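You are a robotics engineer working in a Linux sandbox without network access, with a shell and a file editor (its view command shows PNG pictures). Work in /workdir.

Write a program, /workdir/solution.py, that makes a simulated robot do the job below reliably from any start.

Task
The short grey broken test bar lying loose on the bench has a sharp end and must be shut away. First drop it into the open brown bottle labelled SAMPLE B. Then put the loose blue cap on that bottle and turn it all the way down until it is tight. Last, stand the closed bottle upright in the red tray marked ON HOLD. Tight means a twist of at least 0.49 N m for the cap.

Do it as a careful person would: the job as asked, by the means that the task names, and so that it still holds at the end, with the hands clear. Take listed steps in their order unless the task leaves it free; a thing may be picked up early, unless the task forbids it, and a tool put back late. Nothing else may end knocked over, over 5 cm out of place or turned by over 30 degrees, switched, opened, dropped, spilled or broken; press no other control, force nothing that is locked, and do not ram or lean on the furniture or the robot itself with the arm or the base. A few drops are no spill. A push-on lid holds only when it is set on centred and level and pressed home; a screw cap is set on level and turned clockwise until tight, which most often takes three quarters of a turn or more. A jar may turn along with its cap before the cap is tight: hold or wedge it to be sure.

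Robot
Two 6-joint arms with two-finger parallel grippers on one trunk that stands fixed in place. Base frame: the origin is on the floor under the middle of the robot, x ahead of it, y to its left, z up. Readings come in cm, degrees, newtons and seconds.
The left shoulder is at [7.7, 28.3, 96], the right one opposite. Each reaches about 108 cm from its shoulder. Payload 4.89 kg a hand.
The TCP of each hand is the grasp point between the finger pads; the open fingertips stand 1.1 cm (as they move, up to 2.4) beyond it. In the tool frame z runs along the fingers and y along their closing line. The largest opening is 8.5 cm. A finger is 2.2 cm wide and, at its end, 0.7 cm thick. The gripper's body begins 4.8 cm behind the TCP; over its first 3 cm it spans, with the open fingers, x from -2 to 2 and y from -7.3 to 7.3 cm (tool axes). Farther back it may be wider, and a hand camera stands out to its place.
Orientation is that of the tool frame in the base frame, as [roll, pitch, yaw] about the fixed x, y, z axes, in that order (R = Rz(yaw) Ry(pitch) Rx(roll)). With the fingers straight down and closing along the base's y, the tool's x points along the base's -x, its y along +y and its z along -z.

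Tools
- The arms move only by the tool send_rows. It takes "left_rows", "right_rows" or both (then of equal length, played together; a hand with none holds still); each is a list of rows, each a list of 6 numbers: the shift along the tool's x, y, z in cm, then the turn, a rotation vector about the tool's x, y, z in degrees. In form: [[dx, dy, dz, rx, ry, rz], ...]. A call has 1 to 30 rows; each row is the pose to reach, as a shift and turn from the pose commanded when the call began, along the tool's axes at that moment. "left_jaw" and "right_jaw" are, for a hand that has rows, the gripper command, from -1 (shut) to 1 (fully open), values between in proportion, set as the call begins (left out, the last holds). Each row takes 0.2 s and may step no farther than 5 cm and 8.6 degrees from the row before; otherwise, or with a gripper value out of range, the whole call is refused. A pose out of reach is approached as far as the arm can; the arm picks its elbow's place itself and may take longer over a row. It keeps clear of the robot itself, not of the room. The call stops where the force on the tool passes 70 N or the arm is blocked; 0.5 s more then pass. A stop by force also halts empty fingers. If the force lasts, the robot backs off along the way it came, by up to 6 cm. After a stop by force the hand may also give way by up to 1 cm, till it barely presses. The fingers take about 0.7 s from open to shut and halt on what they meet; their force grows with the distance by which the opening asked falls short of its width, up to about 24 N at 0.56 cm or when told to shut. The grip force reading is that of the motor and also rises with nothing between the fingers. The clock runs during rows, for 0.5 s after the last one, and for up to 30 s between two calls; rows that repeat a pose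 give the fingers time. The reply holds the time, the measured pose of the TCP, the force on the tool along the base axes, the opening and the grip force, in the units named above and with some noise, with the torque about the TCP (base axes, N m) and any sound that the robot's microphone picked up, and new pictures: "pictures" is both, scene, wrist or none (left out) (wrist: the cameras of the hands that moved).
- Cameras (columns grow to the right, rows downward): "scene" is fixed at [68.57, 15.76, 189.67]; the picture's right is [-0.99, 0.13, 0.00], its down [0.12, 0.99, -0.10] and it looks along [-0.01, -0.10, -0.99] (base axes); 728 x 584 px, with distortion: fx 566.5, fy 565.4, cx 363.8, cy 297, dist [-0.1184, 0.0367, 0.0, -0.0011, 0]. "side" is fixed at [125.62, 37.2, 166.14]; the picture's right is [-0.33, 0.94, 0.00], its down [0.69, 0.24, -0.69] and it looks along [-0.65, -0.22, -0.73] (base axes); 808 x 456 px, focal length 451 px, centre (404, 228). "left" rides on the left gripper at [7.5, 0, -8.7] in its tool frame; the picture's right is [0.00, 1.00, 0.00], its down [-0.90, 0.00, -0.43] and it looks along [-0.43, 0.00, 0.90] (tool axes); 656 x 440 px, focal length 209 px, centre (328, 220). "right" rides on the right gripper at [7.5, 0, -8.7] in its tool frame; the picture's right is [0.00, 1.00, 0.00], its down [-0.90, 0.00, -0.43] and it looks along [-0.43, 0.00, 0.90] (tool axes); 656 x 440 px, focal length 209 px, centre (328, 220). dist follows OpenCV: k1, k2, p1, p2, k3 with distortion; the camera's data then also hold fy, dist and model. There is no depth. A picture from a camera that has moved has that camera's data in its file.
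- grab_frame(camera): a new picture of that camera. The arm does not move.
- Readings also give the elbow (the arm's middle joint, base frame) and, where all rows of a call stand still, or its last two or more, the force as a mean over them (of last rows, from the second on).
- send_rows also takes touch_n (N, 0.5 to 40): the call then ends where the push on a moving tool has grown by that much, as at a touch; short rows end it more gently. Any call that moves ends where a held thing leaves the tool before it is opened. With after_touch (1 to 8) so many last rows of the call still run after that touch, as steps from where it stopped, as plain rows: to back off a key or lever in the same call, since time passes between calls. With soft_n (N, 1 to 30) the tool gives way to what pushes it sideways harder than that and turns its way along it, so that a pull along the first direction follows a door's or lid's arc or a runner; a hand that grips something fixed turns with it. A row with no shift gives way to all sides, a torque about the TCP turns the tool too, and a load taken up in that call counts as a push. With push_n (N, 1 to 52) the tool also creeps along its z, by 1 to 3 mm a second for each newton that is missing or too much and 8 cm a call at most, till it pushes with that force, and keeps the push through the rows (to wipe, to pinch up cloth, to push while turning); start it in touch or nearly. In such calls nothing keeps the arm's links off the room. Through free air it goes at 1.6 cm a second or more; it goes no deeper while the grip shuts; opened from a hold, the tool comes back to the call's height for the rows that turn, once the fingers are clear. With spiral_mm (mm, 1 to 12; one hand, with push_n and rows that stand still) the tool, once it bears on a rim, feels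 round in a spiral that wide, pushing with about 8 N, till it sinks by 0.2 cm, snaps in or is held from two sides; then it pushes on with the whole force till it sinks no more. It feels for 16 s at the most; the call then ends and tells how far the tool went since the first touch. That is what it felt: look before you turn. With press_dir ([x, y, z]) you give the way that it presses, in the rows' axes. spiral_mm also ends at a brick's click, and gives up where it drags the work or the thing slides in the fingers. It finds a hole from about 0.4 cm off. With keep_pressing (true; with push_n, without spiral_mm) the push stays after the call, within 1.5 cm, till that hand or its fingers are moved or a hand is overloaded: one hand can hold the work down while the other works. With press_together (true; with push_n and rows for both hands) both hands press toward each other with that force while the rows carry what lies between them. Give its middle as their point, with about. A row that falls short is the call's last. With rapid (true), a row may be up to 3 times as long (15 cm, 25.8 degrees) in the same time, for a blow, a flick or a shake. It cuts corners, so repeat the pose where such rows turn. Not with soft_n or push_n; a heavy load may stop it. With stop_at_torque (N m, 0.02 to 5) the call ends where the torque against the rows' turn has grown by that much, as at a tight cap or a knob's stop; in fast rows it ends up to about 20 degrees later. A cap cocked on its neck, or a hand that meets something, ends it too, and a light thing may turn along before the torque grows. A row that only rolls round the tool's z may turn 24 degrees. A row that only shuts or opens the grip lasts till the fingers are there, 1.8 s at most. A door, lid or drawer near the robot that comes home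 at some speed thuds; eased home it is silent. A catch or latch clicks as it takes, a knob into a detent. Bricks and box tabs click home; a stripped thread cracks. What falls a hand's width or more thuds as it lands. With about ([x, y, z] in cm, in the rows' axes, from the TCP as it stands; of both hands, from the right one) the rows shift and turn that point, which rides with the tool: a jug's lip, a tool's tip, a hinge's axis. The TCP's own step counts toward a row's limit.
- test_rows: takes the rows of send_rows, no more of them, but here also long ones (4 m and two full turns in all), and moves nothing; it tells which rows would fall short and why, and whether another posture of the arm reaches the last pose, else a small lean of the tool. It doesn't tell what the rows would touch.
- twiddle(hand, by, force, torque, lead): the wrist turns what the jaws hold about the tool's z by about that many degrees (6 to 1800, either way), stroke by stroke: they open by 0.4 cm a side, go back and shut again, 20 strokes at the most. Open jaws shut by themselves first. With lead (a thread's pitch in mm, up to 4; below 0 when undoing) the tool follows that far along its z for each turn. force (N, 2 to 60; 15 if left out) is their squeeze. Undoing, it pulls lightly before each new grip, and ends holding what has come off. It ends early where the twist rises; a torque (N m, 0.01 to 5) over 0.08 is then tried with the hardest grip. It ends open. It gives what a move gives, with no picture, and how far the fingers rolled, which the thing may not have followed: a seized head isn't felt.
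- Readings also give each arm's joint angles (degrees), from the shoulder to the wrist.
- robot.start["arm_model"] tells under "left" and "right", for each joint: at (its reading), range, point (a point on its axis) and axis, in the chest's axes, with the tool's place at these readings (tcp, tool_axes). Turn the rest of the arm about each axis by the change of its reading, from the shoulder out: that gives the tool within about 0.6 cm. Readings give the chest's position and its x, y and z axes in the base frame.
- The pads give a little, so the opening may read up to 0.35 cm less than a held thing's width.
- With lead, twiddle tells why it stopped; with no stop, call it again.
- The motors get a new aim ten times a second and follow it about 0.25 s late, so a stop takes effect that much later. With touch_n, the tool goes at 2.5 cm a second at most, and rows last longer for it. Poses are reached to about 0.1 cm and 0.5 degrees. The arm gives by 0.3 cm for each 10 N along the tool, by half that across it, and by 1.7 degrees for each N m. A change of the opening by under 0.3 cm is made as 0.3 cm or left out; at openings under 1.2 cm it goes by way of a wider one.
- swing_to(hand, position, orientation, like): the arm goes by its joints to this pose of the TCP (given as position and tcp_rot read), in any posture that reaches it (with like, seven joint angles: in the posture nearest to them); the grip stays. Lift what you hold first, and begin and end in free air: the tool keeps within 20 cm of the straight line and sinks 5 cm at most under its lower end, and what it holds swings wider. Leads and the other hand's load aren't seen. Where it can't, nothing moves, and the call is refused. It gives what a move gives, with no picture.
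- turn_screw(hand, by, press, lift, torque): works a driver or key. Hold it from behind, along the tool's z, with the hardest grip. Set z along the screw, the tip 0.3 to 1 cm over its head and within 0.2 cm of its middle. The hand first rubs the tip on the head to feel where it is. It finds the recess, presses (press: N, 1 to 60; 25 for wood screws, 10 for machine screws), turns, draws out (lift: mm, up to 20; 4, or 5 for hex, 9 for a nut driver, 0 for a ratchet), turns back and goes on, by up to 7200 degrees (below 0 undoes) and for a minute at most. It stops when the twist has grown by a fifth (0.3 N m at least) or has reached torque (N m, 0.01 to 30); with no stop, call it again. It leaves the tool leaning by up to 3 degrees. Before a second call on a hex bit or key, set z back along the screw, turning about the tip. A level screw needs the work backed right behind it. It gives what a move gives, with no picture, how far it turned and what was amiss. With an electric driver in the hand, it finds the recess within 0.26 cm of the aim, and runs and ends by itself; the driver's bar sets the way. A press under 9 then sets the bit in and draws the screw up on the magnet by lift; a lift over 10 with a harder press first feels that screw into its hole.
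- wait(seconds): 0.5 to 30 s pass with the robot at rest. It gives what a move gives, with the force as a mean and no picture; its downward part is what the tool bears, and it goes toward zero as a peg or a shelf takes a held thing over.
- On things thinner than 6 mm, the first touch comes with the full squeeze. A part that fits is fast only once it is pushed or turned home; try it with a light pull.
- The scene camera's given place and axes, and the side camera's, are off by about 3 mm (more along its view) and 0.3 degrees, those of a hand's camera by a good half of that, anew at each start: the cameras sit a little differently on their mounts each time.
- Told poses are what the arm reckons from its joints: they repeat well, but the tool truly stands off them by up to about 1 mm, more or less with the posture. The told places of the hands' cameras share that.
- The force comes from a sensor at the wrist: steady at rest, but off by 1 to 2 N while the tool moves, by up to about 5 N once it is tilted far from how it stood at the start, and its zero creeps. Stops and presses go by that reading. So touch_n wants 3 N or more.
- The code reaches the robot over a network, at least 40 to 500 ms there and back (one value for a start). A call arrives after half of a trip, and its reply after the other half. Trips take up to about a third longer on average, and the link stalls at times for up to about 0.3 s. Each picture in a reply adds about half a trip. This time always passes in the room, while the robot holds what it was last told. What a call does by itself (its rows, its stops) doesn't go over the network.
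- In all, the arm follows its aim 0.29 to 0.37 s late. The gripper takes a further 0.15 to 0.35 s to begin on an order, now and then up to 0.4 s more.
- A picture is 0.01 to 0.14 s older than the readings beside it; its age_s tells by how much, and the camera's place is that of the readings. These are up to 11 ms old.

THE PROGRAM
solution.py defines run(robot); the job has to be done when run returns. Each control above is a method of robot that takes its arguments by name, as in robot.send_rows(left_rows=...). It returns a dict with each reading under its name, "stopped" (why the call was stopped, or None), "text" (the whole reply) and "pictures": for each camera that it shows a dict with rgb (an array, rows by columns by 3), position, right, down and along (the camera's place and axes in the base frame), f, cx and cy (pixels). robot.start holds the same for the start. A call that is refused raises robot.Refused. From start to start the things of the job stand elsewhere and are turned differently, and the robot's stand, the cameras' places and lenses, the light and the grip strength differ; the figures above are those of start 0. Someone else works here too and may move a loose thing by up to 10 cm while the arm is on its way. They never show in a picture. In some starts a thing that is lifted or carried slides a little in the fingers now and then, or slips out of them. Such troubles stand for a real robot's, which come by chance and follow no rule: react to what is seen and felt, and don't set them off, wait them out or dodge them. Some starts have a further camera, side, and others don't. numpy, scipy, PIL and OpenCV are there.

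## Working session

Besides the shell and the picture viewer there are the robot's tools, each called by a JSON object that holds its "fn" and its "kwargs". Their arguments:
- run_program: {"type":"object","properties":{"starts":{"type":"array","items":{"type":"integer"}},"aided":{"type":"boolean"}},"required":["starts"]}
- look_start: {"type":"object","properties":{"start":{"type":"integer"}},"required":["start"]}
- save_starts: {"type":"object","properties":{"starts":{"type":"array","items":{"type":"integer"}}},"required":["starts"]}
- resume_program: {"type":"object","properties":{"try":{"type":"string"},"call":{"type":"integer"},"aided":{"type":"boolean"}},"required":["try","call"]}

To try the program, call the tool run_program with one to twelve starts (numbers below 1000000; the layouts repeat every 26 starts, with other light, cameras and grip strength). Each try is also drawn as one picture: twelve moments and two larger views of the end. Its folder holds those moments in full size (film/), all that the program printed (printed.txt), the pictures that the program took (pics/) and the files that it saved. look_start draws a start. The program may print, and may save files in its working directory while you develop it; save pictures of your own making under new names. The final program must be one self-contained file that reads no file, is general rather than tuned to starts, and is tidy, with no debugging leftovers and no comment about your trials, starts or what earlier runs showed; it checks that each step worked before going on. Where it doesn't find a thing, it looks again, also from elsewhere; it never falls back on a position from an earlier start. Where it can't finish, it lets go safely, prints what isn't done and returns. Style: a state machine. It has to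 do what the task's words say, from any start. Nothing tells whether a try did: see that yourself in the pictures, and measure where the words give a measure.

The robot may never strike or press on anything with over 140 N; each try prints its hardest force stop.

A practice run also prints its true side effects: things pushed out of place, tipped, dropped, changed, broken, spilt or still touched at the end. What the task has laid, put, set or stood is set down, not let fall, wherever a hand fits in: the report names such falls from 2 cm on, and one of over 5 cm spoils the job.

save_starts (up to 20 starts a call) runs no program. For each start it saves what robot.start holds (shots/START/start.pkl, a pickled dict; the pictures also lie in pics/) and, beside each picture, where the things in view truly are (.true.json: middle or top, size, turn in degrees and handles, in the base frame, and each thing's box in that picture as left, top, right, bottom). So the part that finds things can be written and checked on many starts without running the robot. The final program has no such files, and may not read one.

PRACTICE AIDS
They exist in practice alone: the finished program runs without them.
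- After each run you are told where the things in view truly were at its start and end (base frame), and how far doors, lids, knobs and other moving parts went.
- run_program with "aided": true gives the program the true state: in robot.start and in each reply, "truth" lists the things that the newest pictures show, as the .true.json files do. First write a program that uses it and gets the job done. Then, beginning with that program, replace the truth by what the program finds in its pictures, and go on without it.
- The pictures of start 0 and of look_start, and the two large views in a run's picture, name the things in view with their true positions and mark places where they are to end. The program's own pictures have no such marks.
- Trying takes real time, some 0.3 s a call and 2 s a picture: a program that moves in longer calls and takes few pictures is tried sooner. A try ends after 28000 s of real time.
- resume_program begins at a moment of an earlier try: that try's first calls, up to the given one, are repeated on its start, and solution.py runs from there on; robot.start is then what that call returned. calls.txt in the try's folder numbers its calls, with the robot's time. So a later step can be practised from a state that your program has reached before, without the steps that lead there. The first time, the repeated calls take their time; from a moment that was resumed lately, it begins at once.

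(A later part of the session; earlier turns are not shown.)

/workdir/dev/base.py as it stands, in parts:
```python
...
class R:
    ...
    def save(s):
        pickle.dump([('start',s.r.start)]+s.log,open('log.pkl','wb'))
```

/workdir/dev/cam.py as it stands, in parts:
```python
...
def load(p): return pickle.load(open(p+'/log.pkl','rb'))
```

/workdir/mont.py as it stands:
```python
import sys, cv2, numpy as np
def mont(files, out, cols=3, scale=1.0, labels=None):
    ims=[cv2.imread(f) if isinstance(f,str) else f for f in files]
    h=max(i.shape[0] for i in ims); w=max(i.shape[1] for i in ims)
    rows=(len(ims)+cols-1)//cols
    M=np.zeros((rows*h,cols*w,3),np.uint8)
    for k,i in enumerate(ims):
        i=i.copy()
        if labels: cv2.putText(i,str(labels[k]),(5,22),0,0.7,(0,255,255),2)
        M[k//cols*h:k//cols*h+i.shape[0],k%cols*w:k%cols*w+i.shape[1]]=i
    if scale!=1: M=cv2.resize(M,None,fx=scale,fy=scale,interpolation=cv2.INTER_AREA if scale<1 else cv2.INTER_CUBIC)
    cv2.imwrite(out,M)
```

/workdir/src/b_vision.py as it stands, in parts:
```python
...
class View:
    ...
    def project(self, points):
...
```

View /workdir/v/a.png

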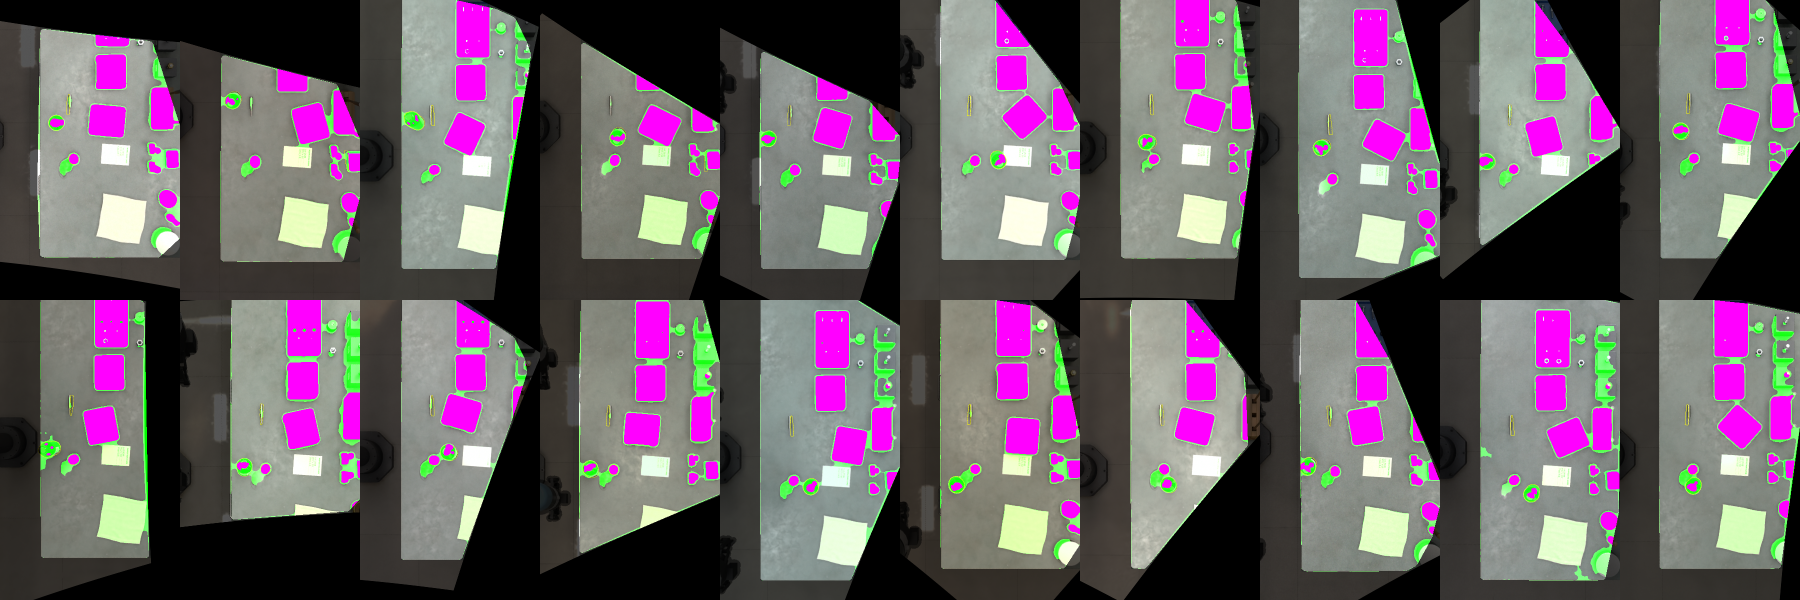

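```bash
cd /workdir; python3 - <<'E'
import pickle,numpy as np,cv2
from scipy.spatial.transform import Rotation as Rot
from dev.cam import *
from mont import *
np.set_printoptions(precision=2,suppress=True)
for run,h in [('005_start0','right'),('004_start0','right'),('004_start0','left')]:
    for t,d in load('runs/'+run):
        if h in (d.get('pictures') or {}) and h+'_tcp_rot' in d:
            c=d['pictures'][h]; R=Rot.from_euler('xyz',d[h+'_tcp_rot'],degrees=True).as_matrix()
            print(t,R.T@(c['position']-d[h+'_position']),(c['position']-d[h+'_position']-R@[7.5,0,-8.7]),end='; ')
    print()
acc=[];sh=[]
for s in range(40):
    d=pickle.load(open(f'shots/{s}/start.pkl','rb'))
    for h in ['left','right']:
        g=d['pictures'][h]['rgb'].astype(np.float32).mean(2); acc.append(np.clip(g/np.percentile(g[200:300,260:400],60),0,1))
ref=np.median(acc,0)[235:345,180:476].astype(np.float32)
for it in range(2):
    al=[];sh=[]
    for g in acc:
        W=np.eye(2,3,dtype=np.float32); W[:,2]=(180,235)
        try: _,W=cv2.findTransformECC(np.minimum(ref,.6),np.minimum(g,.6).astype(np.float32),W,cv2.MOTION_AFFINE)
        except: continue
        c=W@[148,20,1]-[328,255]; sh.append([*c,W[0,0],W[1,0]*57.3])
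        al.append(cv2.warpAffine(g,W,(296,110),flags=cv2.INTER_CUBIC|cv2.WARP_INVERSE_MAP))
    ref=np.median(al,0).astype(np.float32)
sh=np.array(sh); print(len(sh),np.median(sh,0),np.percentile(np.abs(sh-np.median(sh,0)),[50,90,100],axis=0)*[1,1,100,1])
im=cv2.cvtColor(cv2.resize((np.clip(ref,0,1)**.7*255).astype(np.uint8),None,fx=6,fy=6,interpolation=cv2.INTER_CUBIC),cv2.COLOR_GRAY2BGR)
c=dict(position=np.array([7.5,0,-8.7]),right=np.array([0,1.,0]),down=np.array([-.9027,0,-.4305]),along=np.array([-.4305,0,.9027]),f=208.8,cx=328,cy=220)
for sg in(1,-1):
  for P in [(1.1,4.27,1.06),(-1.1,4.27,1.06),(1.1,5.05,1.06),(1.1,4.27,-2.69),(-1.1,4.27,-2.69),(1.1,5.05,-2.69)]:
    u=project(c,np.array(P)*[1,sg,1]); cv2.circle(im,(int((u[0]-180)*6),int((u[1]-235)*6)),3,(0,0,255),-1)
cv2.imwrite('v/a.png',im); np.save('v/ref.npy',ref)
E
```

```text
c [ 7.67  0.16 -8.75] [ 0.17 -0.16  0.05]; cheld [ 7.68  0.13 -8.77] [ 0.18 -0.13  0.07]; cover [ 7.65  0.16 -8.75] [ 0.17 -0.13  0.05]; cdown [ 7.63  0.13 -8.79] [ 0.15 -0.1   0.09]; 
start [ 7.37 -0.13 -8.76] [ 0.13 -0.13  0.06]; c [ 7.44 -0.16 -8.76] [ 0.13 -0.11  0.06]; cheld [ 7.42 -0.17 -8.74] [ 0.16 -0.11  0.04]; cheld [ 7.67 -0.02 -8.75] [ 0.13 -0.11  0.05]; cover [ 7.62  0.16 -8.75] [ 0.14 -0.14  0.05]; cdown [ 7.65  0.14 -8.77] [ 0.17 -0.11  0.07]; 
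start [ 7.57  0.01 -8.72] [-0.07  0.01  0.02]; pre [ 7.52  0.05 -8.73] [-0.05 -0.02  0.04]; pre2 [ 7.51  0.07 -8.71] [-0.07 -0.01  0.01]; held [ 7.5   0.04 -8.75] [-0.04  0.01  0.05]; over [ 7.51 -0.01 -8.78] [-0.07  0.02  0.01]; in [ 7.53 -0.04 -8.82] [-0.13  0.    0.  ]; out [ 7.49 -0.07 -8.8 ] [-0.11 -0.03  0.03]; h1 [ 7.51 -0.03 -8.77] [-0.07 -0.    0.02]; h2 [ 7.54 -0.03 -8.8 ] [-0.11  0.02  0.  ]; 
80 [-0.12  0.74  1.   -0.13] [[1.24 1.43 1.38 0.17]
 [3.34 3.52 3.35 0.41]
 [6.67 9.56 4.82 1.4 ]]
```

View /workdir/v/a.png

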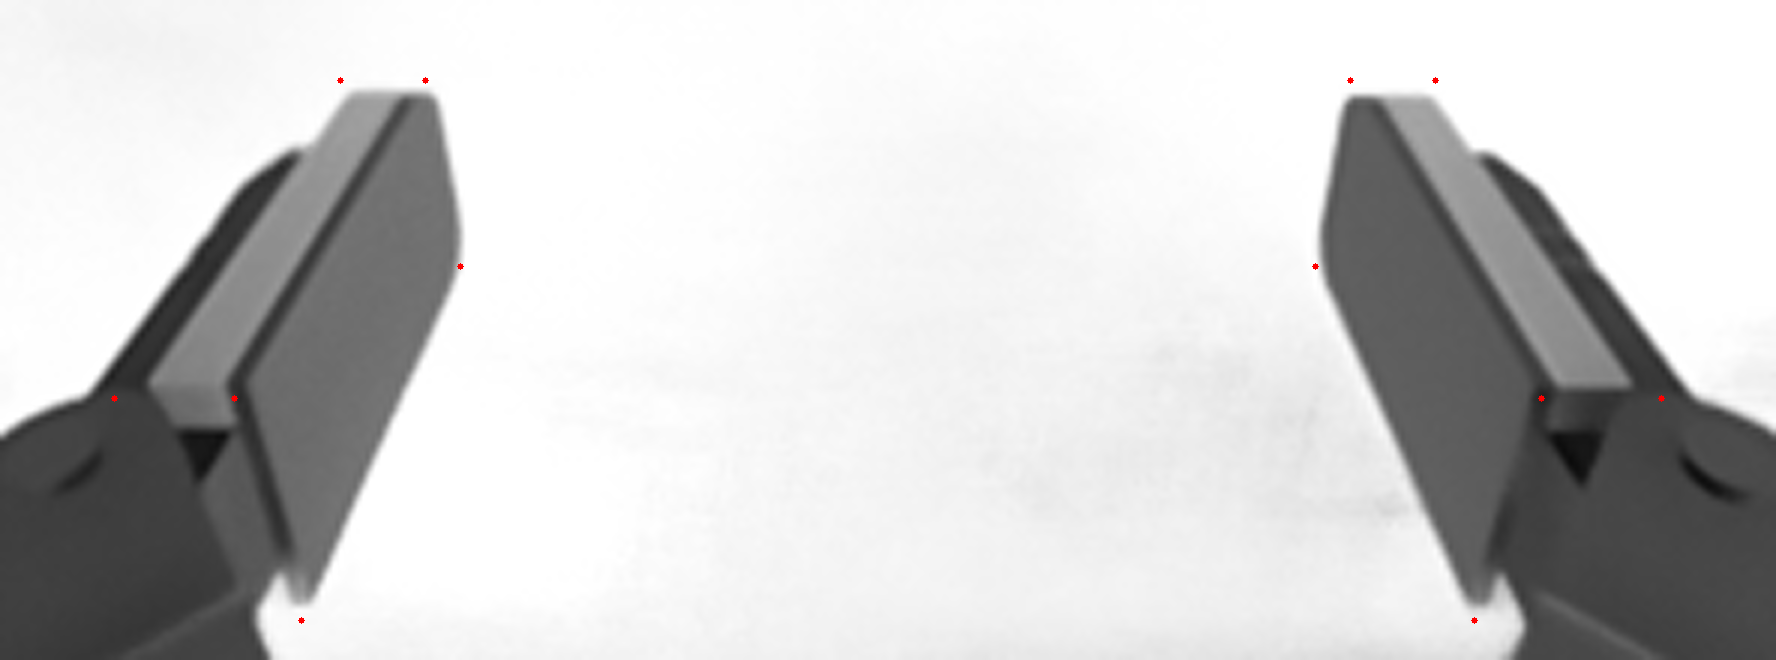

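```bash
cd /workdir; ls; cat src/a_geometry.py
```

```text
ana.py
dev
mont.py
pics
runs
shots
solution.py
src
start0
v
"""Shut the broken test bar in the sample bottle, cap it tightly and stand it in the red tray.

A state machine (class Job) drives the work. Things are found by fitting their outlines to
the pictures, and every move is checked against a sphere model of the arms beforehand.
Units: cm, degrees, N, N m; places are in the base frame.
"""
import itertools

import cv2
import numpy as np
from scipy.spatial.transform import Rotation

BENCH = 80.0                         # height of the bench top
UP = np.array([0.0, 0.0, 1.0])

# Round things: (distance along the axis from the broad or open end, radius).
BOTTLE = ((0.0, 3.45), (0.3, 3.5), (8.9, 3.5), (11.6, 1.8), (13.6, 1.8))
CAPPED = BOTTLE[:4] + ((11.65, 2.33), (14.2, 2.33))
CAP = ((0.0, 2.33), (2.6, 2.33))
BAR = ((0.0, 0.75), (6.1, 0.75), (6.7, 0.5), (8.3, 0.46), (9.9, 0.3))
TRAY = (16.0, 14.0, 3.0)             # length, width, height
MOUTH = BOTTLE[-1][0]
CAP_HEIGHT = CAP[-1][0]
BAR_LENGTH = BAR[-1][0]


# ---------------------------------------------------------------- geometry

def sin(degrees):
    return np.sin(np.radians(degrees))


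def cos(degrees):
    return np.cos(np.radians(degrees))


def unit(v):
    return np.asarray(v, float) / np.linalg.norm(v)


def heading(azimuth):
    return np.array([cos(azimuth), sin(azimuth), 0.0])


def azimuth_of(v):
    return float(np.degrees(np.arctan2(v[1], v[0])))


def wrap(degrees):
    return (degrees + 180.0) % 360.0 - 180.0


def apart(a, b):
    """Distance between two places as seen from above."""
    return float(np.hypot(a[0] - b[0], a[1] - b[1]))


def turn(axis, degrees):
    return Rotation.from_rotvec(np.asarray(axis, float) * degrees, degrees=True).as_matrix()


def tool_axes(azimuth, lean=0.0, roll=0.0):
    """Fingers lean from straight down toward the azimuth; at roll 0 the camera is underneath."""
    return Rotation.from_euler("ZYZ", [azimuth, 180.0 - lean, roll], degrees=True).as_matrix()


def fingertip(opening):
    """How far the fingertips stand beyond the TCP."""
    return np.sqrt(5.5 ** 2 - (opening / 2 - 0.6) ** 2) - 3.05


def chain(a, b, radius, count):
    """A row of spheres (x, y, z, radius) from a to b."""
    return np.c_[np.linspace(a, b, count), np.full(count, radius)]


def placed(spheres, position, axes):
    return np.c_[spheres[:, :3] @ axes.T + position, spheres[:, 3]]


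class Round:
    """A solid of revolution: its profile, the middle of its first end and its axis."""

    def __init__(self, profile, base, axis):
        self.profile, self.base, self.axis = profile, np.asarray(base, float), unit(axis)
        self.length = profile[-1][0]
        self.radius = max(r for _, r in profile)
        self.middle = self.at(self.length / 2)
        self.upright = self.axis[2] > 0.97

    @classmethod
    def standing(cls, profile, x, y, floor=0.0):
        return cls(profile, [x, y, BENCH + floor], UP)

    @classmethod
    def lying(cls, profile, x, y, azimuth, floor=0.0):
        axis = heading(azimuth)
        middle = np.array([x, y, BENCH + floor + max(r for _, r in profile)])
        return cls(profile, middle - axis * profile[-1][0] / 2, axis)

    def at(self, distance):
        return self.base + self.axis * distance

    def moved(self, position, axes):
        return Round(self.profile, axes @ self.base + position, axes @ self.axis)

    def seen_from(self, position, axes):
        return self.moved(-axes.T @ position, axes.T)

    def pieces(self):
        """Convex point sets whose union is the solid."""
        side = np.cross(self.axis, UP) if abs(self.axis[2]) < 0.7 else np.cross([1.0, 0, 0], self.axis)
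        side = unit(side)
        angles = np.arange(0, 360, 7.5)[:, None]
        circle = cos(angles) * side + sin(angles) * np.cross(self.axis, side)
        rings = [self.at(s) + r * circle for s, r in self.profile]
        return [np.vstack([a, (a + b) / 2, b]) for a, b in zip(rings, rings[1:])]

    def spheres(self):
        """A thin shell of spheres that follows the surface, or one row of them if slender."""
        if self.radius < 1:
            return chain(self.at(0.5), self.at(self.length - 0.5), self.radius, 9)
        points = np.vstack([piece[::4] for piece in self.pieces()])
        return np.c_[points, np.zeros(len(points))]

    def distance(self, points):
        rel = points - self.base
        along = rel @ self.axis
        out = np.linalg.norm(rel - along[:, None] * self.axis, axis=1)
        best = np.full(len(points), np.inf)
        stations = np.array(self.profile)
        for (s0, r0), (s1, r1) in zip(stations, stations[1:]):
            t = ((along - s0) * (s1 - s0) + (out - r0) * (r1 - r0)) / ((s1 - s0) ** 2 + (r1 - r0) ** 2)
            t = np.clip(t, 0, 1)
            best = np.minimum(best, np.hypot(along - s0 - t * (s1 - s0),
                                             np.maximum(out - r0 - t * (r1 - r0), 0)))
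        within = (along > 0) & (along < self.length) & (out < np.interp(along, *stations.T))
        return np.where(within, 0.0, best)


class Tray:
    FLOOR = 0.3
    CORNER = 1.0

    def __init__(self, x, y, azimuth):
        self.middle, self.azimuth = np.array([x, y, BENCH]), azimuth
        self.axes = turn(UP, azimuth)

    def pieces(self):
        angles = np.arange(4.5, 360, 9.0)
        arcs = np.c_[cos(angles), sin(angles)]
        rim = np.sign(arcs) * (np.array(TRAY[:2]) / 2 - self.CORNER) + arcs * self.CORNER
        rim = np.vstack([rim, (rim + np.roll(rim, 1, axis=0)) / 2])
        points = np.vstack([np.c_[rim, np.full(len(rim), z)] for z in (0.0, TRAY[2])])
        return [points @ self.axes.T + self.middle]

    def inset(self, points):
        """How far inside the outer wall the points lie, seen from above; below 0 outside."""
        over = np.abs((np.asarray(points) - self.middle) @ self.axes)[..., :2] - np.array(TRAY[:2]) / 2
        return -np.linalg.norm(np.maximum(over, 0), axis=-1) - np.minimum(over.max(axis=-1), 0)

    def distance(self, points):
        to_wall = np.maximum(np.abs(self.inset(points) - 0.2) - 0.2, 0)
        return np.hypot(to_wall, np.maximum(points[:, 2] - BENCH - TRAY[2], 0))


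# ---------------------------------------------------------------- the arms

def gripper_spheres(opening):
    """The gripper with its camera as spheres in the tool frame."""
    half, tip = opening / 2, fingertip(opening)
    elbow = (5.7 + 0.09 * opening, -6.3 - 0.27 * opening)
    parts = [chain((0, 0, -13.5), (0, 0, -25.5), 3.8, 5),
             chain((8.05, 0, -9.95), (8.05, 0, -9.95), 1.9, 1),
             chain((6, 0, -11), (4, 0, -12), 0.6, 2)]
    parts += [chain(heading(a) * 2.7 - UP * 11.2, heading(a) * 2.7 - UP * 13, 1.1, 2) for a in range(0, 360, 45)]
    for y in (-1, 1):
        parts.append(chain((-4.5, 0.7 * y, -9.5), (-4.5, 0.7 * y, -10.9), 1.45, 2))
        for x in (-1, 1):
            parts += [chain((0.55 * x, (half + 0.5) * y, tip - 0.5), (0.55 * x, (half + 0.6) * y, tip - 3.5), 0.58, 4),
                      chain((0.7 * x, (half + 2.3) * y, tip - 5), (0.7 * x, elbow[0] * y, elbow[1]), 0.85, 4),
                      chain((1.1 * x, (half + 1.1) * y, tip - 4.8), (1.1 * x, 1.6 * y, -7.3), 0.85, 4),
                      chain((0.95 * x, 0.8 * y, -5.8), (0.95 * x, 3.2 * y, -8.6), 1.05, 3)]
    return np.vstack(parts)


class Arm:
    """Closed-form kinematics of one arm with its elbow up and its wrist ahead of the forearm."""

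    LOW = np.array([-165.0, -90.0, 10.0, -60.0, 25.0, -169.0])
    HIGH = np.array([165.0, 108.0, 155.0, 255.0, 155.0, 169.0])

    def __init__(self, model, chest):
        point, axis = np.array(model["point"]), np.array(model["axis"])
        self.base = point[0] + chest
        self.side = -np.sign(axis[0][2])                  # +1 for the left arm
        across = axis[1]

        def span(a, b):
            return np.linalg.norm(np.cross(point[b] - point[a], across))

        self.upper, self.fore = span(1, 3), span(3, 4)
        self.offset = (point[5] - point[0]) @ across
        self.wrist = (point[6] - point[5]) @ axis[5] * self.side
        self.hand = (np.array(model["tcp"]) - point[5]) @ np.array(model["tool_axes"])[2]

    def joints(self, position, axes):
        """The six joint angles for a pose, or None where it is out of easy reach."""
        z = axes[:, 2]
        rel = position - self.hand * z - self.base
        spread = np.hypot(rel[0], rel[1])
        if spread < 2 * abs(self.offset):
            return None
        plane = azimuth_of(rel) - np.degrees(np.arcsin(self.offset / spread))
        ahead, across = heading(plane), heading(plane + 90)
        link = np.array([-z[2] * across[1], z[2] * across[0], z[0] * across[1] - z[1] * across[0]])
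        link /= np.linalg.norm(link) + 1e-9
        rel = rel - self.wrist * link
        out, up = rel @ ahead, rel[2]
        bend = (out ** 2 + up ** 2 - self.upper ** 2 - self.fore ** 2) / (2 * self.upper * self.fore)
        if abs(bend) > 1:
            return None
        elbow = np.arccos(bend)
        shoulder = np.arctan2(out, up) - np.arctan2(self.fore * np.sin(elbow), self.upper + self.fore * bend)
        q = np.degrees([np.radians(-self.side * plane), shoulder, elbow,
                        shoulder + elbow + np.arctan2(link[2], link @ ahead),
                        np.arccos(np.clip(-self.side * z @ across, -1, 1)),
                        -self.side * np.arctan2(link @ axes[:, 1], -link @ axes[:, 0])])
        return q if np.all(q >= self.LOW) and np.all(q <= self.HIGH) else None

    def frames(self, q):
        plane = -self.side * q[0]
        ahead, across = heading(plane), heading(plane + 90)
        rise = q[3] - q[1] - q[2]
        link = cos(rise) * ahead + sin(rise) * UP
        z = sin(q[4]) * (sin(rise) * ahead - cos(rise) * UP) - self.side * cos(q[4]) * across
        sideways = np.cross(link, z)
        x = -cos(q[5]) * link - self.side * sin(q[5]) * sideways
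        return ahead, across, link, np.c_[x, np.cross(z, x), z]

    def axes(self, q):
        return self.frames(q)[3]

    def link_spheres(self, q):
        ahead, across, link, _ = self.frames(q)
        inward = across * self.offset
        elbow = self.base + self.upper * (sin(q[1]) * ahead + cos(q[1]) * UP)
        wrist = elbow + self.fore * (sin(q[1] + q[2]) * ahead + cos(q[1] + q[2]) * UP)
        return np.vstack([chain(self.base + inward, elbow + inward, 6.0, 7),
                          chain(elbow, wrist, 4.5, 10),
                          chain(wrist - 0.15 * inward, wrist + inward, 4.2, 5),
                          chain(wrist + inward - 2 * link, wrist + inward + self.wrist * link, 4.2, 4)])
```

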